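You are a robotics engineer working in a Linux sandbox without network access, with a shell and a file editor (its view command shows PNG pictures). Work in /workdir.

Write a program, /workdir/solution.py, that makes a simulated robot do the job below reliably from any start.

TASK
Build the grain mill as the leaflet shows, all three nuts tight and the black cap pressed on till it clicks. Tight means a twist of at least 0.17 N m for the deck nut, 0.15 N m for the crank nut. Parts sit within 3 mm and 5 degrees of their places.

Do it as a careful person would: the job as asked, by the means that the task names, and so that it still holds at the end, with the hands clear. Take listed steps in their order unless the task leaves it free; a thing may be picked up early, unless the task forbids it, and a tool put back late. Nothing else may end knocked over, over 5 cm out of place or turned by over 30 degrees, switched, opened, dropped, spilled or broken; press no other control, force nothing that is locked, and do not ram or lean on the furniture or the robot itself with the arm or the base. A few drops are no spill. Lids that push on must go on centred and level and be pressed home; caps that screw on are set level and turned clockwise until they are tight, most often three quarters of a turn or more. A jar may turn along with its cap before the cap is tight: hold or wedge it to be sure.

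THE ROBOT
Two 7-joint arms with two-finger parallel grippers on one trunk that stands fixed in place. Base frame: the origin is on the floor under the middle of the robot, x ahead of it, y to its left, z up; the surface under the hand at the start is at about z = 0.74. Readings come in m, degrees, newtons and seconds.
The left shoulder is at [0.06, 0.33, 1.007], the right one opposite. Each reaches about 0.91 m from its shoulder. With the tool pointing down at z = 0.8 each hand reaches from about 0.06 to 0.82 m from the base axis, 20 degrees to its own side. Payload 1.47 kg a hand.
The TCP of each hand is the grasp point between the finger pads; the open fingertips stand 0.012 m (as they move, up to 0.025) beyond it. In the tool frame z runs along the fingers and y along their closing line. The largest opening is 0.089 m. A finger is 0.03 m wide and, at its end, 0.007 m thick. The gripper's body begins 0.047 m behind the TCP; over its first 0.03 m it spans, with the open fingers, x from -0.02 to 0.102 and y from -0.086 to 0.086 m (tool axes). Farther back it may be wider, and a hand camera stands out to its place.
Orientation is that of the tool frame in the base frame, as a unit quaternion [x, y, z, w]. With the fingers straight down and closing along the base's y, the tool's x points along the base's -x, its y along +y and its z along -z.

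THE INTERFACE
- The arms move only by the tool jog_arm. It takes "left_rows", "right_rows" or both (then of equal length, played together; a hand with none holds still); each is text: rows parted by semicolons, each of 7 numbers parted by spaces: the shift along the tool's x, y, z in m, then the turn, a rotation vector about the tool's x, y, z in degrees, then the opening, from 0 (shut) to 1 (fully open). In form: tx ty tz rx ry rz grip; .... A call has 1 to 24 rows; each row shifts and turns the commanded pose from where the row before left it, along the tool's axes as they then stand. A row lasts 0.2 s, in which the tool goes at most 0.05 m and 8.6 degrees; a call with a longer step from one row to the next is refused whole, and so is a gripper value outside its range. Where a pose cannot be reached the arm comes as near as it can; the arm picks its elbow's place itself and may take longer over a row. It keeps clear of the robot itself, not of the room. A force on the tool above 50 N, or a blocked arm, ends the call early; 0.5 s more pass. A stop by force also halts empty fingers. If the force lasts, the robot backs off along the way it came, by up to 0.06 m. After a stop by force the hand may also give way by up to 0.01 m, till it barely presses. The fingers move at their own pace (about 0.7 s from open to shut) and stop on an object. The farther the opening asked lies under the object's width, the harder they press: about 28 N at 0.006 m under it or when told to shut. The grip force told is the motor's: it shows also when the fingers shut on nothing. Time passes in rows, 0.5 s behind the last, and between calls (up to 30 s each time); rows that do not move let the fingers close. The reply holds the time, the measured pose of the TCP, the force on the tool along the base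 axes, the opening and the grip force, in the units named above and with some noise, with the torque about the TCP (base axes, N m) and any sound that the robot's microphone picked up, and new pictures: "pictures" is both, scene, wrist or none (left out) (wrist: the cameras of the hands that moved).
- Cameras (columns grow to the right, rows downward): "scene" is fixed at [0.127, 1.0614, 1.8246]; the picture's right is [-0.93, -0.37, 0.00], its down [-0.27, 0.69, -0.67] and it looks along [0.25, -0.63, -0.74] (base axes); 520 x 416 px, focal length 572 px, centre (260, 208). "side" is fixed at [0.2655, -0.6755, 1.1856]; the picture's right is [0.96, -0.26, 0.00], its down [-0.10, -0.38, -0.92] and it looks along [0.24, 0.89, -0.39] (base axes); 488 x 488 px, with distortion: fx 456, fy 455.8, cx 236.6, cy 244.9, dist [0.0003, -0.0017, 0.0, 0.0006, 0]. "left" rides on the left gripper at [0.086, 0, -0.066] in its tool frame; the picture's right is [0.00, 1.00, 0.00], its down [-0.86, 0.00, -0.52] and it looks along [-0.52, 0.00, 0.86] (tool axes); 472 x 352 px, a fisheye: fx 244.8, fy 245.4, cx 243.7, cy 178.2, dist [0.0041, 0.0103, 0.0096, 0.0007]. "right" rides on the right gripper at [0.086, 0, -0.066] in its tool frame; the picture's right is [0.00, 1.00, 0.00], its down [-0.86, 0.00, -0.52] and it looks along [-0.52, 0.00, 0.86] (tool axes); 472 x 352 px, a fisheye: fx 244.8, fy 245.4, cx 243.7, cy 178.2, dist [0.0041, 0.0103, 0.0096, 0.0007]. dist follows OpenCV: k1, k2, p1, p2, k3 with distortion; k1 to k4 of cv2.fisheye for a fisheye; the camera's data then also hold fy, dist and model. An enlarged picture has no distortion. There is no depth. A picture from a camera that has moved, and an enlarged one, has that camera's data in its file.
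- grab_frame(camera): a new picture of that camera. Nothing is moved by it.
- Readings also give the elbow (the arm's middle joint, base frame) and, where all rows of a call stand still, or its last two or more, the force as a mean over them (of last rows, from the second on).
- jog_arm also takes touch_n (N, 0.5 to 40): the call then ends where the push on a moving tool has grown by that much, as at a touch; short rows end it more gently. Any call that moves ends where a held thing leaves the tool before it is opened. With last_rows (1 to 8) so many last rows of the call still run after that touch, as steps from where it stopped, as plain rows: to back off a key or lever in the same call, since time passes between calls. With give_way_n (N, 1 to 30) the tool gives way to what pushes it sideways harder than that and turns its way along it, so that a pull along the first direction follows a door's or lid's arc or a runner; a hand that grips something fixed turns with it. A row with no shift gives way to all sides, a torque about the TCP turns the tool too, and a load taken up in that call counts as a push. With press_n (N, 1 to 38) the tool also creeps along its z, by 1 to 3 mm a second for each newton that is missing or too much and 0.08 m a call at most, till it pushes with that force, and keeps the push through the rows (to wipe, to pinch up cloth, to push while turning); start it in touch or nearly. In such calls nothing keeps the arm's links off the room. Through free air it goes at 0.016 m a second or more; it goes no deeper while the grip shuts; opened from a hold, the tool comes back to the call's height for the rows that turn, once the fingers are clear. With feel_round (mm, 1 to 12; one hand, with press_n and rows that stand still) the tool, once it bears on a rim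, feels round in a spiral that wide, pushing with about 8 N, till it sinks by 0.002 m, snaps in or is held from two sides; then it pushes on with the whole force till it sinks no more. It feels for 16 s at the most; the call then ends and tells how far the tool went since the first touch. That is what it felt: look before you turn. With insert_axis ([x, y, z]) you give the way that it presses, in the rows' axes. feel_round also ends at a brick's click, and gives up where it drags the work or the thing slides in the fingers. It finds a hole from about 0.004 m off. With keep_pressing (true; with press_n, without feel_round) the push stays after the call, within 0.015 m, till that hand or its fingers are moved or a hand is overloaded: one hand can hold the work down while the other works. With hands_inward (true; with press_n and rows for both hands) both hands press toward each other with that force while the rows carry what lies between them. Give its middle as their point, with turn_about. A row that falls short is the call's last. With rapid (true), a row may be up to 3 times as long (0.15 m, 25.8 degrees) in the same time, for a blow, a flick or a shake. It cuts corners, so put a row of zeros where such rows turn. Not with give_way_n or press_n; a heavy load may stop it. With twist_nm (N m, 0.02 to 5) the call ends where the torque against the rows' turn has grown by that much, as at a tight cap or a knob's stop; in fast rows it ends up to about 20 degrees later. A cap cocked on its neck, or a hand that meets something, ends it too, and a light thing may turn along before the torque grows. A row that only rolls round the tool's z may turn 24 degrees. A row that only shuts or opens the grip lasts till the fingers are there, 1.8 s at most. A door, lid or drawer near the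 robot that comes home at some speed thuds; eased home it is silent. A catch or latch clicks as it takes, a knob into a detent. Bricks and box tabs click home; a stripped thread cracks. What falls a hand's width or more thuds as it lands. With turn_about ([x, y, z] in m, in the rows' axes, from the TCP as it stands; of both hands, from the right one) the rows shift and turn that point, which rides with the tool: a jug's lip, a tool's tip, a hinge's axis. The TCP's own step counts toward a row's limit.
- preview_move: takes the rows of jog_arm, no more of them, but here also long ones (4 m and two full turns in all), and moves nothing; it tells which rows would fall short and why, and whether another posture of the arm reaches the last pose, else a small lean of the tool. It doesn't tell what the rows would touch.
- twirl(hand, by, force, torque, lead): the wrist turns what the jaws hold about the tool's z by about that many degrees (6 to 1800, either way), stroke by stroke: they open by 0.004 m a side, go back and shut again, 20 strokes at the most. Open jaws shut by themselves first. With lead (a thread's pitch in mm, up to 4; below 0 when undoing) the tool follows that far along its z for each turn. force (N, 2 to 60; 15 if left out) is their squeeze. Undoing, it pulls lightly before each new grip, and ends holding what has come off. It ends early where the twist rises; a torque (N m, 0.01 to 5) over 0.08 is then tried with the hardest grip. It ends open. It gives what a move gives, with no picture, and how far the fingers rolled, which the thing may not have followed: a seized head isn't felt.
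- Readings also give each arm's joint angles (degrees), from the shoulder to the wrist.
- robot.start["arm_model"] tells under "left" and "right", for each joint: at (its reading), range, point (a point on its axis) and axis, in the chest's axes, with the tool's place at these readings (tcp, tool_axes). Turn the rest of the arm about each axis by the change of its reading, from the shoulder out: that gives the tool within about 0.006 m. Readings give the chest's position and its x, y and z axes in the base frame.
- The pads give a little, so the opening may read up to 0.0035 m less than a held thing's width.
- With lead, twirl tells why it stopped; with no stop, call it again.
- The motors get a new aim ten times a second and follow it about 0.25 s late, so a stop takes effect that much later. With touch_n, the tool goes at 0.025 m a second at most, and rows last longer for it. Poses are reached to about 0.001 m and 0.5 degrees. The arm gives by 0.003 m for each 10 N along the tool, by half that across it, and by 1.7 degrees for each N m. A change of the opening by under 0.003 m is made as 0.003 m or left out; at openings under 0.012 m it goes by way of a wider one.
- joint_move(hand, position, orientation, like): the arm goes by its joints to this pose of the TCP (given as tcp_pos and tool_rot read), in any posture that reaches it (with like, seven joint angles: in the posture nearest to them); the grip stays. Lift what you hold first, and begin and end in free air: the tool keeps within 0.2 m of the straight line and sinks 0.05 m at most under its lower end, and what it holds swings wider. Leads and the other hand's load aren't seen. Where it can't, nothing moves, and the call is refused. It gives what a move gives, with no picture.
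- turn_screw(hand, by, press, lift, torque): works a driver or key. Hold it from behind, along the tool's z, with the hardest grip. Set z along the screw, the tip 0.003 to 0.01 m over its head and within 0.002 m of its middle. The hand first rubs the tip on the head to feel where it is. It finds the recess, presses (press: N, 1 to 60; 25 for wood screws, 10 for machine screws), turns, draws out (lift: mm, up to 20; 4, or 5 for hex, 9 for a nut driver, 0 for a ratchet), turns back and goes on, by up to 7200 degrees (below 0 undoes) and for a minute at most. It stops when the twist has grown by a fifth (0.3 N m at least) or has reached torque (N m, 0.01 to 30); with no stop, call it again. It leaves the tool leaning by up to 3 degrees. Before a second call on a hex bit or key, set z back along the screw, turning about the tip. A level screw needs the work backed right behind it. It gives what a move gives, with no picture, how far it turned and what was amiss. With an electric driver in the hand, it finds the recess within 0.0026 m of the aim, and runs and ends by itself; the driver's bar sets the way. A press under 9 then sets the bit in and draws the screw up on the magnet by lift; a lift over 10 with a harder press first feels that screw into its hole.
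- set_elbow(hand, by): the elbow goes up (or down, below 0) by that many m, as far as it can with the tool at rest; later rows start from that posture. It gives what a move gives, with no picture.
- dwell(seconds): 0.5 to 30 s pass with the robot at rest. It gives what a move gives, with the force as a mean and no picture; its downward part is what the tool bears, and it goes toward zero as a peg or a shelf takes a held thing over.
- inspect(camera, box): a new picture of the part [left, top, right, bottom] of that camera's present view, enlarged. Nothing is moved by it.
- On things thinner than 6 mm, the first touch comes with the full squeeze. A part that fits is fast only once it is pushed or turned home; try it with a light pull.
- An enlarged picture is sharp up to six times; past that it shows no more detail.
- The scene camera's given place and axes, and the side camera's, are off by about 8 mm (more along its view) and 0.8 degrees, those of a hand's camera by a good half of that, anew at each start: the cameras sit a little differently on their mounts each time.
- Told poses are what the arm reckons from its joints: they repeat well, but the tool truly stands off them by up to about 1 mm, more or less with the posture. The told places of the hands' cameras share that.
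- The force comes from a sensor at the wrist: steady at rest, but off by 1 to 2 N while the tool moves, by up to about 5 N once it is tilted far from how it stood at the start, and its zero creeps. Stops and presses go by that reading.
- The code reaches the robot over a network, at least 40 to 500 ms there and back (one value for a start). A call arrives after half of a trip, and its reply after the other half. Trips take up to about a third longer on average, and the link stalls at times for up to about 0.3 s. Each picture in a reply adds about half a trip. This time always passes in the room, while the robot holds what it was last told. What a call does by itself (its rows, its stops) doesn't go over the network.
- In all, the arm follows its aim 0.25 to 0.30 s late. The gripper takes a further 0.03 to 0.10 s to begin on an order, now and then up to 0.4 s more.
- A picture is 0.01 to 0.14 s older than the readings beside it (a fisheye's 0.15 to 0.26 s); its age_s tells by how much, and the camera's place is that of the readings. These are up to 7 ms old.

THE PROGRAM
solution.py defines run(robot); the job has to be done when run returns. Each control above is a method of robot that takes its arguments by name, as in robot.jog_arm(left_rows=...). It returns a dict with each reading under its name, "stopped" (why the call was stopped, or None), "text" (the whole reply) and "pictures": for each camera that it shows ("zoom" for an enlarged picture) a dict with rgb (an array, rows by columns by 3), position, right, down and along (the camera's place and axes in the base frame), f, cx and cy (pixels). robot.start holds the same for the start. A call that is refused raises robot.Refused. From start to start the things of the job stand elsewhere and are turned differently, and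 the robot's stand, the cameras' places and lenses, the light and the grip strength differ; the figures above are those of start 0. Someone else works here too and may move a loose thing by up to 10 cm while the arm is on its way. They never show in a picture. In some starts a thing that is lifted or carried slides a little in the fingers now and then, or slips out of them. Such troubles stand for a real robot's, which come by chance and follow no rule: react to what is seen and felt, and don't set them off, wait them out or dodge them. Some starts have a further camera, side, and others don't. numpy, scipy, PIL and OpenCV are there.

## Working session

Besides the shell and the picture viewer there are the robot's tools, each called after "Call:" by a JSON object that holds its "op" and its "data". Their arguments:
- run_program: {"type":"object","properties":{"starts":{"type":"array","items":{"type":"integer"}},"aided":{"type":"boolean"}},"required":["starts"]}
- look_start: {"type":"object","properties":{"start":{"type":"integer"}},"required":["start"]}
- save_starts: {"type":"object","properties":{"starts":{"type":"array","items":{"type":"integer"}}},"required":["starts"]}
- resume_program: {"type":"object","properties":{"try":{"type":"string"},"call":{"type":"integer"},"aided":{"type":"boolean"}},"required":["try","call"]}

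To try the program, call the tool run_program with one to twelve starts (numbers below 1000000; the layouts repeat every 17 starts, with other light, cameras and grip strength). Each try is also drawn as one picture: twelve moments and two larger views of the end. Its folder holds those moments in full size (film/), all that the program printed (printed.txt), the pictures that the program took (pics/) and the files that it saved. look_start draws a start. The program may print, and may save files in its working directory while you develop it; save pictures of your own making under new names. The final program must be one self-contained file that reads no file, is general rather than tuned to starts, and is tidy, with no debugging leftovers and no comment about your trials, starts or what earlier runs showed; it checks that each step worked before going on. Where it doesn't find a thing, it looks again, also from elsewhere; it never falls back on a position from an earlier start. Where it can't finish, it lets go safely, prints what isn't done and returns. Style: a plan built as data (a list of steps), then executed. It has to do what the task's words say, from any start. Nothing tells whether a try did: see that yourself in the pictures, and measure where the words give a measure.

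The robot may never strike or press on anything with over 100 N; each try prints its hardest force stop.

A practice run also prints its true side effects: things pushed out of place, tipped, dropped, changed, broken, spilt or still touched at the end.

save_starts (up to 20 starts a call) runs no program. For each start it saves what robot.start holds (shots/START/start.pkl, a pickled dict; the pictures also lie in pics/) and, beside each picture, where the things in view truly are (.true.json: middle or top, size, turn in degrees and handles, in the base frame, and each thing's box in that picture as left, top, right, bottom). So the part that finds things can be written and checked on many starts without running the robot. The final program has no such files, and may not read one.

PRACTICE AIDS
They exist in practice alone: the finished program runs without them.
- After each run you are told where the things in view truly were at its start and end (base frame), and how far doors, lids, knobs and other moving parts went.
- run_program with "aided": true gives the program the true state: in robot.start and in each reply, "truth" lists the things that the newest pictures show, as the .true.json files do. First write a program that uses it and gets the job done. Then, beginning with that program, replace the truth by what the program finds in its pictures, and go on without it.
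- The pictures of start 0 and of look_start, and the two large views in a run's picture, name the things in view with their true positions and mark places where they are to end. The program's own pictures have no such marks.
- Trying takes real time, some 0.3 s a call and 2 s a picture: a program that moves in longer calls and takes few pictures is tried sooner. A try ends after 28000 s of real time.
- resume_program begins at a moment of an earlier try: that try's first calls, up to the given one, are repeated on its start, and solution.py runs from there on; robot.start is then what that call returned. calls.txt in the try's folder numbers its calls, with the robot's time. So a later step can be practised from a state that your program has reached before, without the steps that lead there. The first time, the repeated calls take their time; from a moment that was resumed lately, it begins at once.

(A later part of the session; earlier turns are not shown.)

```bash
cd /workdir && cat src/d_find.py src/e_arm.py
```

```text
# ----------------------------------------------------------------------------
# Finding things on the table
# ----------------------------------------------------------------------------

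TABLE = 740.0

# Brightness, redness and blueness as log ratios to the table's: means, then spreads.
PAINTS = {
    'table': ((-0.1, 0.0, 0.0), (0.3, 0.02, 0.022)),
    'light wood': ((-0.45, 0.31, -0.19), (0.35, 0.04, 0.04)),
    'dark wood': ((-1.05, 0.35, -0.09), (0.35, 0.06, 0.07)),
    'green': ((-0.75, -0.13, 0.04), (0.25, 0.045, 0.04)),
    'steel': ((-0.1, 0.1, 0.14), (0.4, 0.035, 0.04)),
    'iron': ((-0.7, 0.05, 0.13), (0.3, 0.04, 0.06)),
    'black': ((-1.3, 0.06, 0.14), (0.3, 0.06, 0.07)),
    'brass': ((-0.35, 0.26, -0.58), (0.5, 0.1, 0.14)),
    'copper': ((-1.1, 0.8, -0.47), (0.4, 0.16, 0.16)),
    'red': ((-0.9, 0.8, 0.05), (0.3, 0.2, 0.06)),
}

# Each thing's paint, and the least turn about its axis that leaves its look the same (0: round).
LOOKS = {
    'base': ('green', 360), 'loaded rack': ('light wood', 180), 'drawer': ('dark wood', 360),
    'bridge': ('steel', 180), 'stand': ('dark wood', 0), 'gap ring': ('red', 0), 'cone burr': ('iron', 90),
    'deck': ('light wood', 180), 'ring burr': ('iron', 0), 'deck nut': ('brass', 0), 'hopper': ('copper', 180),
    'sleeve': ('brass', 0), 'crank': ('green', 360), 'crank nut': ('steel', 0), 'crank grip': ('dark wood', 0),
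    'cap': ('black', 0),
}

STOCK = {kind: 2 if kind == 'deck nut' else 1 for kind in LOOKS if kind != 'base'}
MADE_OF = {
    'loaded rack': [('rack', (0, 0, 0))] + [('notched panel' if y else 'plain panel', (0, y, 6)) for y in RACK_SLOTS],
    'stand': [('stand', (0, 0, 0)), ('spindle', (0, 0, 5))],
}

STANDING = belief([8, 8, 0.5, 0.1, 0.1, 5])
PROPPED = belief([8, 8, 8, 6, 6, 5])


def paint_masks(view):
    """For each paint, which pixels may show it."""
    logs = np.log(cv2.GaussianBlur(view.rgb.astype(np.float32), (0, 0), 0.9) + 8)
    tints = np.stack([logs[..., 1], logs[..., 0] - logs[..., 1], logs[..., 2] - logs[..., 1]], -1)
    some = tints[::4, ::4].reshape(-1, 3)
    green = some[(some[:, 1] < -0.03) & (some[:, 2] < 0.05) & (some[:, 0] > np.percentile(some[:, 0], 30))]
    tints -= np.median(green if len(green) else some, 0)
    off = {name: norm((tints - np.float32(mean)) / np.float32(spread)) for name, (mean, spread) in PAINTS.items()}
    return {name: (far < 3.2) & (far <= off['table']) for name, far in off.items()}


def blobs(mask, least, most):
    """The pixels of each patch of the mask whose area lies between these."""
    mask = cv2.morphologyEx(mask.astype(np.uint8), cv2.MORPH_OPEN, np.ones((2, 2), np.uint8))
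    count, labels, stats, _ = cv2.connectedComponentsWithStats(cv2.morphologyEx(mask, cv2.MORPH_CLOSE, np.ones((3, 3))))
    return [np.argwhere(labels == i)[:, ::-1] for i in range(1, count) if least <= stats[i, cv2.CC_STAT_AREA] <= most]


def square_headings(view, blob):
    """The two headings, short of a quarter turn, along or across which most of a patch's edges run."""
    near = np.zeros(view.size[::-1], np.uint8)
    near[blob[:, 1], blob[:, 0]] = 1
    rows, columns = np.nonzero(cv2.dilate(near, np.ones((5, 5))))
    gx, gy = (slope[rows, columns] for slope in view.slopes)
    xx, xy, yy = np.sum(gx * gx, 1), np.sum(gx * gy, 1), np.sum(gy * gy, 1)
    across = 0.5 * np.arctan2(2 * xy, xx - yy)
    pixels = np.stack([columns, rows], 1)
    run = view.on_level(pixels + np.stack([-np.sin(across), np.cos(across)], 1), TABLE) - view.on_level(pixels, TABLE)
    votes = np.bincount(np.round(np.degrees(np.arctan2(run[:, 1], run[:, 0]))).astype(int) % 90, np.sqrt(xx + yy), 90)
    votes = sum(np.roll(votes, step) * (3 - abs(step)) for step in range(-2, 3))
    first = int(np.argmax(votes))
    return first, int(np.argmax(votes * (np.abs(wrap(np.arange(90) - first, 90)) > 8)))


def match(shape, pose, view, bodies=()):
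    """How well the shape's edges lie on the picture's (0 to 1)."""
    return best_shift(shape, pose, view, np.zeros((1, 3)), 1, bodies)[1]


def patch_of(view, pixels):
    """The convex patch round these pixels, as a mask."""
    hull = cv2.convexHull(np.round(pixels).astype(np.int32))
    return cv2.fillConvexPoly(np.zeros(view.size[::-1], np.uint8), hull, 1)


def bare_share(patch, masks):
    """How much of a band round the patch is bare table."""
    band = cv2.dilate(patch, np.ones((11, 11))) > cv2.dilate(patch, np.ones((5, 5)))
    return masks['table'][band].mean() if band.any() else 0.0


@dataclass
class Sighting:
    kind: str
    pose: np.ndarray
    score: float


def sightings(kind, view, masks):
    """Each place where the view seems to show this kind of thing standing on the table."""
    shape, (paint, period) = SHAPES[kind], LOOKS[kind]
    scale = view.scale(view.on_level(view.centre, TABLE))
    extent = (shape.high - shape.low) / scale
    footprint = extent[0] * extent[1]
    slack = 1 + int(shape.radius / scale > 30) + int(shape.radius / scale > 70)
    found = []
    for blob in blobs(masks[paint], 0.15 * footprint, 2.5 * footprint + extent[0] * extent[2]):
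        middle = view.on_level(blob.mean(0), TABLE + shape.middle[2])
        if not view.shows(blob.mean(0), 0.4 * shape.radius / scale) or bare_share(patch_of(view, blob), masks) < 0.15:
            continue
        turns = [first + quarter for first in square_headings(view, blob) for quarter in range(0, period, 90)] or [0]
        tries = [best_shift(shape, frame(middle, (0, 0, turn)) @ frame(-shape.middle), view,
                            grid(5 + 0.4 * shape.radius, slack * scale), slack) for turn in turns]
        for pose, score in sorted(tries, key=lambda entry: -entry[1])[:4]:
            if score > 0.35:
                pose = fit_edges(shape, pose, view, PROPPED if kind == 'deck' else STANDING,
                                 widths=(slack + 1,) * 2 * slack + (1.5, 1, 1)).pose
                outline = view.project(apply(pose, shape.sparse))
                patch = patch_of(view, outline)
                painted = masks[paint][patch > 0].mean() if patch.any() else 0.0
                score = match(shape, pose, view) * math.sqrt(painted * view.shows(outline).mean()) * bare_share(patch, masks)
                found.append(Sighting(kind, pose, score))
    return found


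def overlap(one, other):
    """Whether two things, given as (shape, pose), cannot both be there."""
    gap = norm((apply(one[1], one[0].middle) - apply(other[1], other[0].middle))[:2])
    return gap < 10 or clearance(one, [other]) < -2.5


def leaflets(view, masks):
    """A slab, as (shape, pose), for each leaflet in view. They lean back from a foot that faces the robot."""
    scale = view.scale(view.on_level(view.centre, TABLE))
    slabs = []
    for blob in blobs(masks['steel'], 4000 / scale ** 2, np.inf):
        x, y, _ = view.on_level(blob, TABLE).T
        foot = np.percentile(x, 0.5)
        sides = np.percentile(y[x < foot + 25], (0.5, 99.5)) + (-10, 10)
        slabs.append((Shape([Box((0, 60), sides, (0, 290))], pitch=12), frame((foot, 0, TABLE), (0, 25, 0))))
    return slabs


# ----------------------------------------------------------------------------
# One arm: reach, moves and pictures
# ----------------------------------------------------------------------------

UPPER_ARM, FOREARM, WRIST_OFFSET, WRIST_TO_TCP = 297.7, 351.2, 76.0, 247.0
ROWS_A_CALL = 24


class Trouble(Exception):
    """A step did not go as it should."""


def tool_pose(position, bearing, lean=0.0):
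    """Fingers down, the camera toward the bearing, and the fingertips swung that way by the lean."""
    return frame(position, (0, 0, bearing)) @ spin(y=-lean) @ spin(x=180)


def bearing_of(tool):
    return math.degrees(math.atan2(tool[0, 1], -tool[1, 1]))


class Arm:
    def __init__(self, robot, side):
        self.robot, self.side = robot, side
        self.outward = 1 if side == 'left' else -1
        start = robot.start
        self.shoulder = 1000 * (np.array(start['chest position']) + start['arm_model'][side]['point'][0])
        self.lens = start['pictures'][side]
        self.frame_size = np.array(self.lens['rgb'].shape[1::-1])
        self.note(start)
        self.aim, self.opening = self.pose, FULL_OPENING
        self.mount = self.told_mount = inverse(self.pose) @ told_pose(self.lens)
        self.parking = tool_pose((560, 600 * self.outward, 1050), 30 * self.outward)
        self.held, self.in_hand = None, None

    def note(self, reply):
        """Takes over this arm's readings."""
        self.reply = reply
        self.pose = frame(1000 * np.array(reply[f'{self.side}_tcp_pos']))
        self.pose[:3, :3] = Rotation.from_quat(reply[f'{self.side}_tool_rot']).as_matrix()
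        self.force = np.array(reply[f'{self.side}_contact_force'])
        self.torque = np.array(reply[f'{self.side}_ft_torque'])
        self.width = 1000 * reply[f'{self.side}_gripper_width']
        self.joints = reply[f'{self.side}_joint angles']
        self.at_rest = False

    # Reach

    def azimuth(self, pose):
        x, y, _ = pose[:3, 3] - self.shoulder
        return math.degrees(math.atan2(y, x))

    def posture(self, tools):
        """Wrist distance and joint angles with the elbow up, for a stack of tool poses."""
        along = tools[..., :3, 2]
        foot = tools[..., :3, 3] - WRIST_TO_TCP * along - self.shoulder
        offset = unit(foot * [1, 1, 0])
        for _ in range(6):
            wrist = foot - WRIST_OFFSET * offset
            span = norm(wrist)
            level = unit(wrist * [1, 1, 0])
            rise = np.arcsin(wrist[..., 2] / span)
            bend_low = np.arccos(np.clip((span ** 2 + FOREARM ** 2 - UPPER_ARM ** 2) / (2 * span * FOREARM), -1, 1))
            bend_high = np.arccos(np.clip((span ** 2 - FOREARM ** 2 + UPPER_ARM ** 2) / (2 * span * UPPER_ARM), -1, 1))
            pitch = (rise - bend_low - math.radians(12.75))[..., None]
            forearm, above = level * np.cos(pitch) + UP * np.sin(pitch), UP * np.cos(pitch) - level * np.sin(pitch)
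            offset = unit(forearm - along * np.sum(forearm * along, -1, keepdims=True))
        mirror = -self.outward
        joints = np.degrees([
            mirror * np.arctan2(level[..., 1], level[..., 0]),
            math.radians(79.84) - rise - bend_high,
            0 * span,
            math.radians(22.9) + bend_low + bend_high,
            mirror * np.arctan2(np.sum(along * np.cross(UP, level), -1), -np.sum(along * above, -1)),
            np.arccos(np.clip(np.sum(forearm * along, -1), -1, 1)),
            mirror * np.arctan2(-np.sum(offset * tools[..., :3, 1], -1), np.sum(offset * tools[..., :3, 0], -1))])
        return span, joints

    def strain(self, tools):
        """0 for poses that suit the arm, more near its limits, and infinite beyond them."""
        span, joints = self.posture(np.asarray(tools))
        slack = np.array([(644 - span) / 45, (span - 200) / 100, (165 - np.abs(joints[6])) / 30,
                          (joints[5] - 12) / 25, (115 - np.abs(joints[4])) / 60])
        return np.where(slack.min(0) < 0, np.inf, np.sum(np.maximum(1 - slack, 0) ** 2, 0))

    # Moves

    def line(self, start, end, step=45.0, turn=8.0):
        """Poses along a straight move; the wrist rolls the way that keeps it within its range."""
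        first, last = (self.azimuth(p) + wrap(bearing_of(p) - self.azimuth(p)) for p in (start, end))
        unturned = spin(z=-first) @ start
        rest = rotation_vector(inverse(unturned) @ spin(z=-last) @ end)
        way = end[:3, 3] - start[:3, 3]
        count = max(1, math.ceil(norm(way) / step), math.ceil((abs(last - first) + norm(rest)) / turn))
        poses = []
        for part in np.arange(1, count + 1) / count:
            pose = spin(z=first + part * (last - first)) @ unturned @ frame(turn=part * rest)
            pose[:3, 3] = start[:3, 3] + part * way
            poses.append(pose)
        return poses

    def rows(self, poses, openings):
        steps = [inverse(a) @ b for a, b in zip([self.aim] + poses, poses)]
        return '; '.join(' '.join(f'{v:.6f}' for v in (*s[:3, 3] / 1000, *rotation_vector(s), o / FULL_OPENING))
                         for s, o in zip(steps, openings))

    def follow(self, poses, openings=None, **options):
        """Jogs through the poses. Returns why it stopped early, or None."""
        openings = openings or [self.opening] * len(poses)
        for first in range(0, len(poses), ROWS_A_CALL):
            part = slice(first, first + ROWS_A_CALL)
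            reply = self.robot.jog_arm(**{f'{self.side}_rows': self.rows(poses[part], openings[part])}, **options)
            self.note(reply)
            self.aim, self.opening = poses[part][-1], openings[part][-1]
            reason = reply['stopped'] or next((key for key in reply if 'out of reach' in key), None)
            if reason:
                self.aim = self.pose
                return reason
        return None

    def route(self, *targets, step=45.0):
        return [pose for start, end in zip((self.aim,) + targets, targets) for pose in self.line(start, end, step)]

    def move(self, *targets, step=45.0, **options):
        return self.follow(self.route(*targets, step=step), **options)

    def settle(self, target, within=0.3):
        """Aims anew, in free air, till the readings agree with the target."""
        for _ in range(3):
            miss = change_between(self.pose, target)
            if norm(miss[:3]) < within and norm(miss[3:]) < within:
                break
            self.aim = self.pose
            self.move(target, target, step=15)

    def within_reach(self, pose):
        """The pose, drawn toward the shoulder if the arm cannot stretch that far."""
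        inward = unit((self.shoulder - pose[:3, 3]) * [1, 1, 0])
        while self.posture(pose)[0] > 642:
            pose = moved(pose, 2 * inward)
        return pose

    def stretched(self, pose):
        """The pose, pushed away from the shoulder till the upper arm leans forward."""
        outward = unit((pose[:3, 3] - self.shoulder) * [1, 1, 0])
        while self.posture(pose)[1][1] < 15:
            pose = moved(pose, 5 * outward)
        return pose

    def jaws(self, opening):
        self.follow([self.aim], [float(np.clip(opening, 0, FULL_OPENING))])

    def rest(self):
        """Waits till the readings stand still."""
        while not self.at_rest:
            before = self.pose
            self.note(self.robot.dwell(seconds=0.5))
            self.at_rest = norm(before[:3, 3] - self.pose[:3, 3]) < 1.0

    def unwind(self, target):
        """Goes to the pose by its joints, into the plain elbow-up posture."""
        self.note(self.robot.joint_move(hand=self.side, position=list(target[:3, 3] / 1000),
                                        orientation=list(Rotation.from_matrix(target[:3, :3]).as_quat()),
                                        like=[float(j) for j in self.posture(target)[1]]))
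        self.aim = target

    # Pictures

    def fisheye_pixels(self, tool, points):
        rays = apply(inverse(tool @ self.mount), points)
        off = np.hypot(rays[:, 0], rays[:, 1])
        angle = np.arctan2(off, rays[:, 2])
        bent = angle * (1 + sum(k * angle ** (2 * i + 2) for i, k in enumerate(self.lens['dist'])))
        return rays[:, :2] * (bent / np.maximum(off, 1e-9))[:, None] * [self.lens['f'], self.lens['fy']] \
            + [self.lens['cx'], self.lens['cy']]

    def would_see(self, tool, points):
        """Which points the camera would see past the fingers and what they hold."""
        pixels = self.fisheye_pixels(tool, points)
        bodies = [(finger_shape(round(self.opening)), tool)] + ([(self.held.shape, tool @ self.in_hand)] if self.held else [])
        return np.all((pixels > 10) & (pixels < self.frame_size - 10), 1) & ~hidden(points, (tool @ self.mount)[:3, 3], bodies)

    def picture(self, points, most=300):
        """An enlarged picture that takes in these points. The arm has to be at rest, since pictures come late."""
        self.rest()
        pixels, size = self.fisheye_pixels(self.pose, points), self.frame_size
        low, high = np.clip(pixels.min(0), 0, size), np.clip(pixels.max(0), 0, size)
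        side = int(np.clip((high - low).max() + 12, 78, most))
        corner = np.clip((low + high - side) / 2, 0, size - side).astype(int)
        zoom = self.robot.inspect(camera=self.side, box=[int(v) for v in (*corner, *(corner + side))])['pictures']['zoom']
        tool = told_pose(zoom) @ inverse(self.told_mount)       # the camera's axes are told more finely than the tool's
        tool[:3, 3] = self.pose[:3, 3]
        return View(zoom, tool, self.mount, self.width)

    def pose_to_see(self, point, bearing, lean, distance, above=5.0):
        """The tool pose that has the point at this distance, so many degrees off the lens axis, away from the fingers."""
        tool = tool_pose((0, 0, 0), bearing, lean)
        ray = distance * np.array([0, -math.sin(math.radians(above)), math.cos(math.radians(above))])
        return moved(tool, np.asarray(point) - apply(tool @ self.mount, ray))
```

```bash
cd /workdir && cat src/f_plan.py src/g_bench.py
```

```text
# ----------------------------------------------------------------------------
# The plan
# ----------------------------------------------------------------------------

ALL_ROUND = tuple(range(0, 360, 15))
ENDWISE = (0, 180)
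CROSSWISE = (90, 270)
FOURFOLD = ENDWISE + CROSSWISE


@dataclass(frozen=True)
class Grip:
    """A way to hold a part, in its own frame."""
    width: float
    low: float                  # height of the pads' lowest corner
    bearings: tuple = ALL_ROUND
    at: tuple = (0, 0)
    broad: bool = False         # the pads lie on faces, and not along a line
    spare: float = 12.0         # opening beyond the width on the way in
    leans: tuple = (0, 10, 20, 30, 40, 50)
    cost: float = 0.0

    def tool(self, bearing, lean):
        """The tool's pose in the part's frame."""
        tip = finger_reach(self.width)
        touch = (0, 0, tip - 10) if self.broad else (-14 * math.sqrt(min(lean / 40, 1)), 0, tip)
        tool = tool_pose((0, 0, 0), bearing, lean)
        x, y, _ = apply(tool, touch)
        return moved(tool, (self.at[0] - x, self.at[1] - y, self.low - apply(tool, (-PAD_HALF_WIDTH, 0, tip))[2]))


PANEL_GRIPS = [Grip(7.8, 50, ENDWISE, broad=True), Grip(85.6, 58, CROSSWISE, broad=True, cost=1.5)]

GRIPS = {
    'plain panel': PANEL_GRIPS,
    'notched panel': PANEL_GRIPS,
    'drawer': [Grip(7.7, 45, ENDWISE, (0, -37.15), broad=True), Grip(73, 52, CROSSWISE, (0, -37.15), cost=2)],
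    'bridge': [Grip(22, 2, ENDWISE, broad=True), Grip(22, 12.5, cost=1)],
    'spindle': [Grip(7.8, 75, FOURFOLD, broad=True, spare=20)],
    'gap ring': [Grip(21, 1)],
    'cone burr': [Grip(25.6, 11.7, FOURFOLD, spare=18, leans=(0,))],
    'deck': [Grip(39, 1, ENDWISE, (0, 40.5 * s), spare=10) for s in (-1, 1)]
            + [Grip(39, 1, CROSSWISE, (40.5 * s, 0), spare=10) for s in (-1, 1)],
    'ring burr': [Grip(58, 19)],
    'deck nut': [Grip(22.4, 2, leans=(0, 10, 20, 30))],
    'hopper': [Grip(27, 32, (340, 0, 20, 160, 180, 200))],
    'sleeve': [Grip(17.9, 34)],
    'crank': [Grip(11.7, 1.5, ENDWISE, (32, 0), broad=True), Grip(6.9, 20, at=(72.3, 0), broad=True, cost=1)],
    'crank nut': [Grip(25.4, 2, leans=(0, 10, 20, 30))],
    'crank grip': [Grip(25, 8)],
    'cap': [Grip(16, 2)],
}


@dataclass(frozen=True)
class Step:
    """A part comes down onto its guide, to its place in the guide's frame."""
    name: str
    kind: str
    guide: str
    place: tuple
    turns: tuple = ALL_ROUND    # the headings, against the guide's, that are as good as each other
    slide: float = 0.0          # how far above its place it may be let go, to slide home in its guide
    finish: str = 'let go'


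PLAN = [
    Step('back panel', 'plain panel', 'base', (0, 48, 18.5), ENDWISE, slide=50),
    Step('left panel', 'notched panel', 'base', (-48, 0, 18.5), CROSSWISE, slide=50),
    Step('right panel', 'notched panel', 'base', (48, 0, 18.5), CROSSWISE, slide=50),
    Step('drawer', 'drawer', 'base', (0, -14.2, 18), (0,), slide=30),
    Step('bridge', 'bridge', 'base', (0, 0, 53), ENDWISE, slide=15),
    Step('spindle', 'spindle', 'bridge', (0, 0, 3), FOURFOLD),
    Step('gap ring', 'gap ring', 'spindle', (0, 0, 21), slide=45),
    Step('cone burr', 'cone burr', 'spindle', (0, 0, 28), FOURFOLD, slide=35),
    Step('deck', 'deck', 'base', (0, 0, 93), ENDWISE, slide=16),
    Step('ring burr', 'ring burr', 'deck', (0, 0, -6), slide=10),
    Step('front deck nut', 'deck nut', 'base', (-48, -48, 105), finish='screw'),
    Step('back deck nut', 'deck nut', 'base', (48, 48, 105), finish='screw'),
    Step('hopper', 'hopper', 'ring burr', (0, 0, 18), ENDWISE),
    Step('sleeve', 'sleeve', 'spindle', (0, 0, 49), slide=20),
    Step('crank', 'crank', 'spindle', (0, 0, 99), (0,)),
    Step('crank nut', 'crank nut', 'spindle', (0, 0, 111), finish='screw'),
    Step('crank grip', 'crank grip', 'crank', (72.3, 0, 12)),
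    Step('cap', 'cap', 'crank', (72.3, 0, 42), finish='press'),
]


# ----------------------------------------------------------------------------
# What is where, and the ways between
# ----------------------------------------------------------------------------

TABLE_BODY = Shape([Box((250, 1100), 900, (TABLE - 50, TABLE))], pitch=500), np.eye(4)
SWING_HEIGHT = TABLE + 300


@dataclass(eq=False)
class Thing:
    kind: str
    pose: np.ndarray

    @property
    def shape(self):
        return SHAPES[self.kind]

    @property
    def body(self):
        return self.shape, self.pose

    @property
    def middle(self):
        return apply(self.pose, self.shape.middle)


def raised(pose, height):
    return moved(pose, UP * height)


def standing(pose):
    return frame((*pose[:2, 3], TABLE), (0, 0, heading(pose)))


class Bench:
    """The things on the table, the mill as far as it is built, and the two arms."""

    def __init__(self, robot):
        self.arms = [Arm(robot, side) for side in ('left', 'right')]
        self.loose, self.mill, self.walls = [], {}, []

    def bodies(self, but=None):
        return [thing.body for thing in (*self.loose, *self.mill.values()) if thing is not but]

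    def obstacles(self, but=None):
        return self.bodies(but) + self.walls

    # Ways

    def gap(self, arm, tool, opening, reach=12.0):
        """The least gap between the hand, with what it holds, and all else."""
        bodies = hand_bodies(tool, opening)
        if arm.held:
            bodies.append((arm.held.shape, tool @ arm.in_hand))
        others = self.obstacles() + [TABLE_BODY]
        return min(clearance(body, others, reach) for body in bodies)

    def travel(self, arm, target, opening=None):
        """Goes up as far as needed, across, and down to the target."""
        opening = arm.opening if opening is None else opening
        arm.aim = start = arm.pose

        def gap(pose):
            return self.gap(arm, pose, max(opening, arm.opening), 16)

        ends = [(pose[:3, 3], gap(pose) - 1) for pose in (start, target)]
        tight = min(3, *(least for _, least in ends))

        def wanted(pose):
            return min(15, *(least + 0.2 * norm((pose[:3, 3] - place)[:2]) for place, least in ends))

        for height in np.arange(max(start[2, 3], target[2, 3]), TABLE + 500, 25):
            corners = [raised(pose, height - pose[2, 3]) for pose in (start, target)]
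            across = [arm.within_reach(pose) for pose in corners[:1] + arm.line(*corners, step=30)]
            up, down = arm.line(start, across[0], step=30), arm.line(across[-1], target, step=30)
            if all(gap(pose) >= wanted(pose) for pose in across) and all(gap(pose) >= tight for pose in up + down):
                break
        else:
            raise Trouble('no free way for the hand')
        poses = arm.route(*up, *across[1:], *down, target)
        reason = arm.follow(poses, [opening] * len(poses))
        if reason:
            raise Trouble(f'the arm was stopped on its way: {reason}')

    def swing(self, arm, target):
        """Goes by the joints, high over everything, to above the target. That brings the elbow back up."""
        def high(pose):
            return arm.within_reach(raised(pose, max(SWING_HEIGHT - pose[2, 3], 0)))

        if arm.pose[2, 3] < SWING_HEIGHT - 10:
            self.travel(arm, high(arm.pose))
        arm.unwind(arm.stretched(high(target)))

    def park(self, arm):
        if norm(arm.pose[:3, 3] - arm.parking[:3, 3]) > 5:
            self.swing(arm, arm.parking)

    def take_turn(self, arm):
        """Gets the other arm out of this one's way."""
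        self.park(self.other(arm))

    def head_for(self, arm, target, opening=None):
        """Travels to the target with the other arm out of the way, and in a plain posture."""
        self.take_turn(arm)
        if arm.joints[1] < 0 or not -15 < arm.joints[2] < 60:
            self.swing(arm, target)
        self.travel(arm, target, opening)

    def other(self, arm):
        return self.arms[self.arms[0] is arm]

    def nearer_arm(self, point):
        return self.arms[int(point[1] < 0)]

    # The first look round

    def overview(self, arm, spot, bearing=0.0, distance=450.0):
        """A picture of the table round this spot, from high above."""
        point = np.array([*spot, TABLE])
        far = norm((point - arm.shoulder)[:2]) > 560
        self.travel(arm, arm.within_reach(arm.pose_to_see(point, bearing, 30 if far else 15, distance, 14)))
        camera = arm.pose @ arm.mount
        square = apply(inverse(camera), point) + 0.445 * distance * np.array([(1, 0, 0), (-1, 0, 0), (0, 1, 0), (0, -1, 0)])
        return arm.picture(apply(camera, square))

    def survey(self):
        """Looks the table over, finds the base, calibrates both hand cameras on it and finds the parts."""
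        views = []
        for arm in self.arms:
            self.park(arm)
        for arm, (outer, inner) in zip(self.arms, ((490, 200), (-380, -90))):
            self.take_turn(arm)
            views += [(arm, self.overview(arm, spot)) for spot in ((480, outer), (730, outer), (730, inner), (480, inner))]
        masks = [paint_masks(view) for _, view in views]
        self.walls = [slab for (_, view), mask in zip(views, masks) for slab in leaflets(view, mask)]
        seen = [sighting for (_, view), mask in zip(views, masks) for sighting in sightings('base', view, mask)]
        self.mill['base'] = Thing('base', max(seen, key=lambda sighting: sighting.score).pose)
        for arm in reversed(self.arms):
            self.calibrate(arm)
        for arm, view in views:
            view.pose = view.tool @ arm.mount
        self.adopt([sighting for (_, view), mask in zip(views, masks) for kind in STOCK
                    for sighting in sightings(kind, view, mask)], STOCK)

    def calibrate(self, arm):
        self.take_turn(arm)
        base = self.mill['base']
        views, fits = [], []
        for turn, lean in ((-100, 0), (-45, 25), (45, 25), (100, 0)):
            def cost(choice):
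                off_turn, off_lean, above = choice
                tool = arm.pose_to_see(base.middle, arm.azimuth(base.pose) + turn + off_turn, lean + off_lean, 280, above)
                return arm.strain(tool) + abs(off_turn) / 40 + abs(off_lean) / 15 + abs(above - 8) / 20 \
                    + 10 * (tool[2, 3] < TABLE + 195), tool
            choices = itertools.product((-30, -15, 0, 15, 30), (-20, -10, 0, 10, 20, 30), (0, 8, 16))
            self.travel(arm, min(map(cost, choices), key=lambda entry: entry[0])[1])
            view = arm.picture(apply(base.pose, 1.1 * base.shape.corners))
            pose, score = best_shift(*base.body, view, grid(25, 1.2), 3)
            if score > 0.4:
                views.append(view)
                fits.append(fit_edges(base.shape, pose, view, belief([10, 10, 10, 2, 2, 3]), widths=(6, 5, 4, 3, 2, 1.5, 1, 1)))
        if len(fits) < 3:
            raise Trouble('the base is not where it was seen')
        error, pose = solve_mount(views, fits, base.pose)
        arm.mount, base.pose = arm.mount @ error, standing(pose)

    def adopt(self, seen, wanted):
        """Takes the best sightings as things, so many of each kind as wanted. Those far from the base count for less."""
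        wanted = dict(wanted)

        def worth(sighting):
            away = norm(sighting.pose[:2, 3] - self.mill['base'].pose[:2, 3])
            return sighting.score * math.exp(-(max(away - 400, 0) / 250) ** 2)

        for sighting in sorted(seen, key=worth, reverse=True):
            body = SHAPES[sighting.kind], sighting.pose
            if worth(sighting) > 0.3 and wanted.get(sighting.kind) and not any(overlap(body, other) for other in self.bodies()):
                wanted[sighting.kind] -= 1
                self.loose += [Thing(kind, sighting.pose @ frame(at))
                               for kind, at in MADE_OF.get(sighting.kind, [(sighting.kind, (0, 0, 0))])]
```

```bash
cd /workdir && cat src/h_work.py; cat build.py dev.py ed.py ov.py data.py
```

```text
# ----------------------------------------------------------------------------
# Fetching a part and putting it in its place
# ----------------------------------------------------------------------------

# How far each part of the mill may stand off where it was thought: shifts, then turns, about its origin.
PLAY = {
    'base': (1, 1, 0.4, 0.05, 0.05, 0.3),
    'spindle': (0.4, 0.4, 0.3, 2, 2, 6),
    'crank': (1.5, 1.5, 0.4, 1, 1, 6),
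}
SOME_PLAY = (0.8, 0.8, 0.3, 0.5, 0.5, 2)

SEATED = 2.5
SIDE_STEPS = [(r * math.cos(a), r * math.sin(a)) for r, count in ((0.8, 5), (1.5, 9), (2.2, 13))
              for a in 4 * np.pi * samples(count)]


@dataclass
class Choice:
    """Which hand takes a part, how, and which way round the part goes in."""
    arm: Arm
    grip: Grip
    hold: np.ndarray            # the tool's pose in the part's frame
    turn: float
    slide: float


class Fitter(Bench):

    # Looking closely

    def look(self, arm, thing, prior, reach=4.0, turns=(0,), focus=None):
        """Fits the thing to a new picture. Returns the fit, or None if it is not there."""
        arm.rest()
        if thing is arm.held:
            thing.pose = arm.pose @ arm.in_hand
        view = arm.picture(apply(thing.pose, thing.shape.sparse if focus is None else focus))
        bodies = self.bodies(but=thing)
        if arm.held and arm.held is not thing:
            bodies.append((arm.held.shape, view.tool @ arm.in_hand))
        scale = view.scale(thing.middle)
        slack = int(np.clip(round(0.6 / scale), 1, 5))
        axes = arm.pose[:3, [0, 2]] if thing is arm.held else np.eye(3)[:, :2]
        pose, _ = max((best_shift(thing.shape, thing.pose @ spin(z=turn), view, grid(reach, slack * scale, axes), slack, bodies)
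                       for turn in turns), key=lambda entry: entry[1])
        anchor = frame(thing.pose[:3, 3], rotation_vector(pose))
        fit = fit_edges(thing.shape, pose, view, prior, bodies, (1.5 * slack + 1,) * 3 + (slack + 0.5, 2, 1.5, 1, 1), anchor)
        return fit if fit.support > 0.35 else None

    def locate(self, arm, thing, reach, any_heading=False):
        """Measures a loose thing anew. Returns whether it was there."""
        period = 90 if thing.kind == 'spindle' else LOOKS.get(thing.kind, (None, 180))[1]
        turns = np.arange(-45, 45, 6) if any_heading and period == 90 else (0, -3, 3) if period else (0,)
        spread = {'deck': (8, 8, 8, 6, 6, 5), 'spindle': (4, 4, 0.5, 2, 2, 8)}.get(thing.kind, (8, 8, 0.6, 0.1, 0.1, 8))
        if 'panel' in thing.kind:
            spread = (8, 8, 0.6, 3, 0.2, 3)
        fit = self.look(arm, thing, belief(spread, thing.pose), reach, turns)
        if fit:
            thing.pose = fit.pose
        return fit is not None

    def measure_hold(self, arm):
        """Measures how the held part sits in the hand."""
        part = arm.held
        pivot = arm.pose[:3, :3] @ ((0, 0, finger_reach(arm.width) - 6) - arm.in_hand[:3, 3])
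        fit = self.look(arm, part, belief((1.0, 0.5, 1.0, 1, 2, 1), arm.pose, pivot), 3)
        if not fit:
            raise Trouble(f'the {part.kind} is not in the hand as it should be')
        part.pose, arm.in_hand = fit.pose, inverse(arm.pose) @ fit.pose

    def measure_mill(self, arm, *names):
        """Measures the base, which takes all that is built along, and then these parts."""
        self.shift_mill(standing(self.mill['base'].pose))
        for name in dict.fromkeys(('base', *names)):
            thing = self.mill[name]
            turns = (0, -6, 6, -12, 12) if name in ('spindle', 'crank') else (0,)
            fit = self.look(arm, thing, belief(PLAY.get(name, SOME_PLAY)), 4, turns)
            if not fit:
                raise Trouble(f'the {name} is not where it should be')
            if name == 'base':
                self.shift_mill(fit.pose)
            thing.pose = fit.pose

    def shift_mill(self, base_pose):
        change = base_pose @ inverse(self.mill['base'].pose)
        for part in self.mill.values():
            part.pose = change @ part.pose

    # Choosing a way

    def seat(self, step, turn):
        return self.mill[step.guide].pose @ frame(step.place, (0, 0, turn))

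    def clear_height(self, shape, pose, others, gap=5.0):
        """How far above this pose the shape is clear of the others, from there on up."""
        return next((h + 2 for h in range(150, -1, -2) if clearance((shape, pose @ shift(z=h)), others, gap + 1) < gap), 0)

    def can_take(self, thing, grip, hold):
        others = self.obstacles(but=thing) + [TABLE_BODY]
        opening = min(grip.width + grip.spare, FULL_OPENING)
        return all(clearance(body, others, 5) > (0.3 if height == 0 else 3) and clearance(body, [thing.body], 3) > 0.5
                   for height in (0, 10, 25, 50, 80) for body in hand_bodies(raised(thing.pose @ hold, height), opening))

    def lowest_release(self, tool, grip, hover):
        """How far above this pose the hand has to stop, to come down and open without touching the mill."""
        others = self.obstacles()

        def free(height):
            return all(clearance(body, others, 3) > 0.8 for opening in (grip.width, min(grip.width + 6, FULL_OPENING))
                       for body in hand_bodies(raised(tool, height), opening))

        blocked = next((height for height in range(5 * (hover // 5 + 1), -1, -5) if not free(height)), None)
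        return 0 if blocked is None else next((blocked + up for up in range(1, 5) if free(blocked + up)), blocked + 5)

    def choose(self, step, thing):
        """The hand and grip that suit both where the part lies and where it goes."""
        seats = np.array([self.seat(step, turn) for turn in step.turns])
        hover = self.clear_height(thing.shape, seats[0], [part.body for part in self.mill.values()])
        options = []
        for arm, grip in itertools.product(self.arms, GRIPS[thing.kind]):
            for lean in grip.leans:
                holds = np.array([grip.tool(bearing, lean) for bearing in grip.bearings])
                takes, puts = thing.pose @ holds, seats[:, None] @ holds
                costs = np.maximum(arm.strain(takes), arm.strain(raised(takes, 40))) + grip.cost + lean / 60 \
                    + np.maximum(arm.strain(puts), arm.strain(raised(puts, hover))) \
                    + np.maximum(-arm.outward * thing.pose[1, 3] - 50, 0) / 200 \
                    + (np.abs(arm.posture(takes)[1][6]) + np.abs(arm.posture(puts)[1][6])) / 600
                options += [(costs[t, b], arm, grip, holds[b], t) for t, b in np.argwhere(np.isfinite(costs))]
        best, best_cost, known = None, np.inf, {}
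        for cost, arm, grip, hold, t in sorted(options, key=lambda option: option[0]):
            if cost >= best_cost:
                break
            take, put = ('take', *np.round(hold, 2).flat), ('put', *np.round(seats[t] @ hold, 2).flat)
            if take not in known:
                known[take] = self.can_take(thing, grip, hold)
            if known[take] and put not in known:
                known[put] = self.lowest_release(seats[t] @ hold, grip, hover)
            if known[take] and known[put] <= step.slide and cost + known[put] / 25 < best_cost:
                best, best_cost = Choice(arm, grip, hold, step.turns[t], known[put]), cost + known[put] / 25
        if not best:
            raise Trouble(f'no hand can take the {thing.kind} to its place')
        return best

    # Fetching

    def fetch(self, step):
        thing = min((t for t in self.loose if t.kind == step.kind), key=lambda t: t.pose[0, 3])
        choice = self.choose(step, thing)
        arm = choice.arm
        take = thing.pose @ choice.hold
        rise = max(apply(thing.pose, thing.shape.corners)[:, 2].max() - thing.pose[2, 3] - choice.grip.low, 0) + 8
        self.head_for(arm, arm.within_reach(raised(take, rise + 15) @ shift(z=-50)), FULL_OPENING)
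        if not self.locate(arm, thing, 8, any_heading=True):
            raise Trouble(f'the {thing.kind} is gone')
        if thing.kind in ('spindle', 'cone burr'):
            choice = self.choose(step, thing)
            arm = choice.arm
            self.take_turn(arm)
        self.grasp(thing, choice, rise)
        return choice

    def grasp(self, thing, choice, rise):
        arm, grip = choice.arm, choice.grip
        self.travel(arm, raised(thing.pose @ choice.hold, rise), min(grip.width + grip.spare, FULL_OPENING))
        if not self.locate(arm, thing, 4):
            raise Trouble(f'the {thing.kind} is gone')
        take = thing.pose @ choice.hold
        arm.settle(raised(take, rise))
        if arm.move(raised(arm.aim, -rise), step=10, touch_n=5):
            raise Trouble(f'the fingers met something on their way to the {thing.kind}')
        arm.jaws(max(grip.width - 10, 0))
        if abs(arm.width + 1.5 - grip.width) > 4:
            raise Trouble(f'the fingers missed the {thing.kind}')
        self.loose.remove(thing)
        arm.held, arm.in_hand = thing, inverse(arm.pose) @ thing.pose
        lift = self.clear_height(thing.shape, thing.pose, self.bodies()) + 10
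        arm.move(raised(arm.aim, min(lift, 30)), step=8)
        self.travel(arm, arm.within_reach(raised(take, max(lift, 30))))
        self.measure_hold(arm)

    # Placing

    def viewpoint(self, arm, near, guide):
        """A pose near this one from which the camera sees the base and the guide well."""
        points = [apply(thing.pose, thing.shape.sparse[::max(len(thing.shape.sparse) // 60, 1)])
                  for thing in (self.mill['base'], guide)]
        level = spin(z=bearing_of(near))

        def cost(offset):
            tool = moved(near, apply(level, offset))
            if not np.isfinite(arm.strain(tool)) or self.gap(arm, tool, arm.opening, 6) < 3:
                return np.inf
            return norm(np.array(offset)) / 500 - sum(min(arm.would_see(tool, some).mean(), 0.6) for some in points)

        return moved(near, apply(level, min(itertools.product((0, -40, -80, -120), (0, -70, 70), (0, 40, 80)), key=cost)))

    def line_up(self, step, choice):
        """Brings the held part straight above its place. Returns how far above."""
        arm, guide = choice.arm, self.mill[step.guide]
        hover = self.clear_height(arm.held.shape, self.seat(step, choice.turn), [part.body for part in self.mill.values()])

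        def above(extra=0.0):
            return self.seat(step, choice.turn) @ shift(z=hover + extra) @ inverse(arm.in_hand)

        self.travel(arm, self.viewpoint(arm, above(8), guide))
        self.measure_mill(arm, step.guide)
        self.travel(arm, above())
        self.measure_hold(arm)
        arm.settle(above())
        seat = self.seat(step, choice.turn)
        mouth = self.clear_height(arm.held.shape, seat, [part.body for part in self.mill.values()], 1.3)
        if mouth + 8 < hover and not self.lower(arm, seat, mouth + 3, 8):
            arm.settle(above(mouth + 3 - hover))

    def height_over(self, arm, seat):
        """How far the held part is above its place."""
        return (inverse(seat) @ arm.pose @ arm.in_hand)[2, 3]

    def lower(self, arm, seat, height, step, force=5.0):
        """Lowers the held part along the seat's axis to this height, or till it touches."""
        return arm.move(moved(arm.aim, seat[:3, 2] * (height - self.height_over(arm, seat))), step=step, touch_n=force)

    def sink(self, arm, seat, height, rim):
        """Lowers the held part as far as it will go. At each stop the hand gives way to the guide. Returns the height."""
        while True:
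            if not self.lower(arm, seat, height, 3):
                return self.height_over(arm, seat)
            reached = self.height_over(arm, seat)
            if reached > rim - 1 or reached < SEATED:
                return reached
            rim = reached

    def work_in(self, arm, seat, height):
        """Lowers the held part to this height. Where it meets a rim, it tries again a little to each side in turn."""
        rim, centre, tries = np.inf, seat, []
        while True:
            reached = self.sink(arm, seat, height or -6, rim)
            if reached < height + SEATED:
                return
            if reached < rim - 2.5:
                x, y, _ = (inverse(seat) @ arm.pose @ arm.in_hand)[:3, 3]
                rim, centre, tries = reached, seat @ shift(x, y), list(SIDE_STEPS)
            if not tries:
                raise Trouble(f'the {arm.held.kind} does not go in')
            arm.move(moved(arm.aim, seat[:3, 2] * (rim + 2 - reached)), step=4)
            arm.settle(centre @ shift(*tries.pop(0), rim + 2) @ inverse(arm.in_hand))

    def let_go(self, step, choice):
        arm, part = choice.arm, choice.arm.held
        arm.jaws(choice.grip.width + 6)
        arm.held = None
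        part.pose = self.seat(step, step.turns[0])
        self.mill[step.name] = part
        rise = next(h for h in range(10, 200, 5) if self.gap(arm, raised(arm.aim, h), arm.opening, 12) > 8
                    and clearance((finger_shape(round(arm.opening)), raised(arm.aim, h)), [part.body]) > 8)
        arm.move(arm.within_reach(raised(arm.aim, rise)), step=15)

    def check(self, step, arm):
        """Looks whether the part sits in its place."""
        part = self.mill[step.name]
        self.travel(arm, self.viewpoint(arm, arm.within_reach(raised(arm.pose, 20)), part), FULL_OPENING)
        self.measure_mill(arm)
        self.look(arm, part, belief((0.5, 0.5, 1, 0.5, 0.5, 2)), 1)

    def fit_part(self, step):
        choice = self.fetch(step)
        self.line_up(step, choice)
        self.work_in(choice.arm, self.seat(step, choice.turn), choice.slide)
        self.let_go(step, choice)
        self.check(step, choice.arm)
"""build.py LAST [RUN K] [extra.py]: development build"""
import sys, glob, base64, zlib, pickle
a = sys.argv[1:]; extra = [x for x in a if x.endswith('.py')]; a = [x for x in a if x not in extra]
src = ''.join(open(f).read() for f in sorted(glob.glob('src/[a-y]_*.py')) if 'v0' not in f)
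state = None
if len(a) > 1:
    raw = open(f'runs/{a[1]}/state_{a[2]}.pkl', 'rb').read(); state = base64.b64encode(zlib.compress(raw)).decode(); print('resume at call', pickle.loads(raw)['n'])
if 'class Builder' not in src: src += '\nBuilder = Fitter\n'
open('solution.py', 'w').write(src + open('dev.py').read() + f'STATE = {state!r}\nLAST = {a[0]}\n' + ''.join(open(x).read() for x in extra))


# development aids (not in the final program)
import builtins, pickle, time, os, base64, zlib, traceback
LOG = open('log.txt', 'w')
def fmt(x):
    if isinstance(x, np.ndarray) and x.shape == (4, 4): return '<%.1f %.1f %.1f|%s>' % (*x[:3, 3], ' '.join('%.1f' % v for v in (heading(x), tilt(x))))
    if isinstance(x, np.ndarray): return '[' + ' '.join('%.1f' % v for v in x.ravel()) + ']'
    return '%.2f' % x if isinstance(x, float) else str(x)
def log(*a): builtins.print(*map(fmt, a), file=LOG, flush=True)
class Counted:
    def __init__(self, robot, n=0): self._r, self.n, self.start, self.Refused = robot, n, robot.start, robot.Refused
    def __getattr__(self, name):
        def call(**k):
            r = getattr(self._r, name)(**k); self.n += 1; self.last = r
            odd = [l[:200] for l in r['text'].split('\n') if l.strip() and not l.startswith(('left_', 'right_', 'clock', 'chest', 'truth', 'left joints', 'right joints')) and 'joints allow a turn' not in l and 'as much as was asked' not in l and name != 'inspect']
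            if odd: log('   #%d' % self.n, name, *odd)
            return r
        return call
def wrapm(cls, name, before=None, after=None):
    f = getattr(cls, name, None)
    if f is None: return
    def g(self, *a, **k):
        c = before(self, *a, **k) if before else None
        r = f(self, *a, **k)
        if after: after(self, r, c, *a, **k)
        return r
    setattr(cls, name, g)
LASTFIT = [None]
_fit_edges = fit_edges
def fit_edges(shape, pose, view, prior, bodies=(), *a, **k):
    f = _fit_edges(shape, pose, view, prior, bodies, *a, **k); LASTFIT[0] = (shape, f, view, bodies); return f
def overlay(tag):
    shape, f, view, bodies = LASTFIT[0]
    im = np.clip(255 * (view.rgb[:, :, ::-1] / 255.) ** 0.7, 0, 255).astype(np.uint8).copy()
    pts, _, _ = visible_edges(shape, f.pose, view, bodies, 500)
    for p in view.project(apply(f.pose, pts)): cv2.circle(im, tuple(np.round(p * 4).astype(int)), 3, (0, 255, 255), -1, cv2.LINE_AA, 2)
    im = im[::-1, ::-1].copy(); cv2.putText(im, tag, (3, 14), 0, .5, (0, 0, 255), 1)
    cv2.imwrite('o%s.jpg' % tag.replace(' ', '_'), im)
def _look(self, r, c, arm, thing, *a, **k):
    f = LASTFIT[0][1]; overlay('%04d %s' % (arm.robot.n, thing.kind))
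    log('  #%d look' % arm.robot.n, arm.side[0], thing.kind + ('*' if thing is arm.held else ''), 'sup %.2f len %d' % (f.support, f.length), 'd', change_between(thing.pose, f.pose))
wrapm(Fitter, 'look', after=_look)
wrapm(Fitter, 'choose', lambda *a: time.process_time(), lambda s, r, c, step, thing: log('  choose', r.arm.side, 'w', r.grip.width, 'lean %.0f' % (180 - tilt(r.hold)), 'bearing %.0f -> %.0f' % (bearing_of(thing.pose @ r.hold), bearing_of(s.seat(step, r.turn) @ r.hold)), 'slide', r.slide, '%.1fs' % (time.process_time() - c)))
wrapm(Fitter, 'lower', after=lambda s, r, c, arm, seat, h, *a, **k: log('  #%d lower' % arm.robot.n, 'to', float(h), 'at', (inverse(seat) @ arm.pose @ arm.in_hand)[:3, 3], 'F', arm.force, bool(r)))
wrapm(Arm, 'jaws', after=lambda s, r, c, o: log('  #%d jaws %.1f -> %.1f' % (s.robot.n, o, s.width), 'F', s.force, 'joints', np.array(s.joints).round().astype(int).tolist(), s.posture(s.pose)[1].round().astype(int).tolist()))
wrapm(Arm, 'rest', lambda s: s.pose, lambda s, r, c: norm(c[:3, 3] - s.pose[:3, 3]) > 0.3 and log('  #%d crept' % s.robot.n, s.pose[:3, 3] - c[:3, 3]))
wrapm(Arm, 'settle', lambda s, t: (s.robot.n, s.pose), lambda s, r, c, t: log('  #%d settle' % s.robot.n, 'n', s.robot.n - c[0], 'was', change_between(t, c[1]), 'is', change_between(t, s.pose)))
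def dump(bench, k):
    d = dict(n=bench.arms[0].robot.n, k=k, loose=[(t.kind, t.pose) for t in bench.loose], mill={n: (t.kind, t.pose) for n, t in bench.mill.items()},
             walls=[(s.low, s.high, p) for s, p in bench.walls],
             arms=[{a: ({**b, 'rgb': None} if a == 'lens' else b) for a, b in vars(arm).items() if a not in ('robot', 'reply')} for arm in bench.arms])
    pickle.dump(d, open('state_%d.pkl' % k, 'wb'))
def restore(robot, blob):
    d = pickle.loads(zlib.decompress(base64.b64decode(blob))); robot.n = d['n']
    b = Builder.__new__(Builder); b.arms = []
    for v in d['arms']:
        a = Arm.__new__(Arm); vars(a).update(v); a.robot = robot; a.at_rest = False; b.arms.append(a)
    b.loose = [Thing(*t) for t in d['loose']]; b.mill = {n: Thing(*t) for n, t in d['mill'].items()}
    b.walls = [(Shape([Box(*zip(lo, hi))], pitch=12), p) for lo, hi, p in d['walls']]
    return b, d['k']
def run(robot):
    robot = Counted(robot)
    if STATE: bench, first = restore(robot, STATE)
    else:
        bench, first = Builder(robot), 0; bench.survey(); log('survey', *[t.kind for t in bench.loose], '%.0fs' % time.process_time())
    try:
        for k, step in list(enumerate(PLAN))[first:LAST]:
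            dump(bench, k); log('STEP', k, step.name, '#%d' % robot.n, 'cpu %.0f' % time.process_time())
            bench.fit_part(step)
        dump(bench, min(LAST, len(PLAN))); log('END', '#%d' % robot.n)
        if 'extra' in globals(): extra(bench, robot)
    except Exception as e:
        log(traceback.format_exc()[-900:]); print('FAILED', repr(e)[:150])
def sub(p, *pairs):
    s=open(p).read()
    for a,b in zip(pairs[::2],pairs[1::2]):
        assert s.count(a)==1,(p,a,s.count(a))
        s=s.replace(a,b)
    open(p,'w').write(s)
def between(p, a, b, new):
    s=open(p).read(); i=s.index(a); j=s.index(b,i) if b else len(s)
    open(p,'w').write(s[:i]+new+s[j:])
"""ov.py RUN FROM TO [cols size]: montage of overlays"""
import sys, glob, cv2
from montage import montage
r, a, b = sys.argv[1], int(sys.argv[2]), int(sys.argv[3]); cols = int(sys.argv[4]) if len(sys.argv) > 4 else 4; size = int(sys.argv[5]) if len(sys.argv) > 5 else 400
fs = [f for f in sorted(glob.glob(f'runs/{r}/o*.jpg')) if a <= int(f.split('/')[-1][1:5]) <= b]
cv2.imwrite('v/m.png', montage([cv2.imread(f) for f in fs], min(cols, len(fs)), (size, size)))
import pickle, json, glob, sys, time
for _f in sorted(glob.glob('src/[a-y]_*.py')):
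    if 'v0' not in _f: exec(open(_f).read())
from montage import montage
np.set_printoptions(suppress=True, linewidth=200, precision=2)
def shots(n, tag):
    return [s for s in pickle.load(open(f'runs/{"011" if n < 8 else "012"}_start{n}/shots.pkl', 'rb')) if s['tag'] == tag]
def truth(n):
    T = {}
    for f in glob.glob(f'shots/{n}/pics/*.true.json'):
        for x in json.load(open(f))['things']: T[(x['name'], tuple(x['centre']))] = x
    return list(T.values())
def view_of(s, err=np.eye(4)): return View(s, err, s['tool'], s['width'])
def bgr(rgb, g=0.75): return np.clip(255 * (rgb[:, :, ::-1] / 255.) ** g, 0, 255).astype(np.uint8)
NAMES={'mill base':'base','notched side panel':'notched panel','plain back panel':'plain panel','meal drawer':'drawer','spindle bridge':'bridge','square spindle':'spindle','gap ring':'gap ring','cone burr':'cone burr','bearing sleeve':'sleeve','mill deck':'deck','ring burr':'ring burr','copper hopper':'hopper','mill crank':'crank','crank grip':'crank grip','deck nut':'deck nut'}
def true_pose(t):
    k=NAMES[t['name']]; S=SHAPES[k]; R=spin(z=t['yaw'])
    c=np.array(t['centre'])*1000; p=c-apply(R,S.middle)
    p[2]={'notched panel':746,'plain panel':746,'spindle':745,'deck':p[2]}.get(k,740)
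    return k,moved(R,p)
def true_things(n):
    L=[true_pose(t) for t in truth(n)]
    for k,p in list(L):
        if k=='spindle': L.append(('stand',moved(p,(0,0,-5))))
        if k=='plain panel': L.append(('rack',moved(p,(0,0,-6))))
    return L
```

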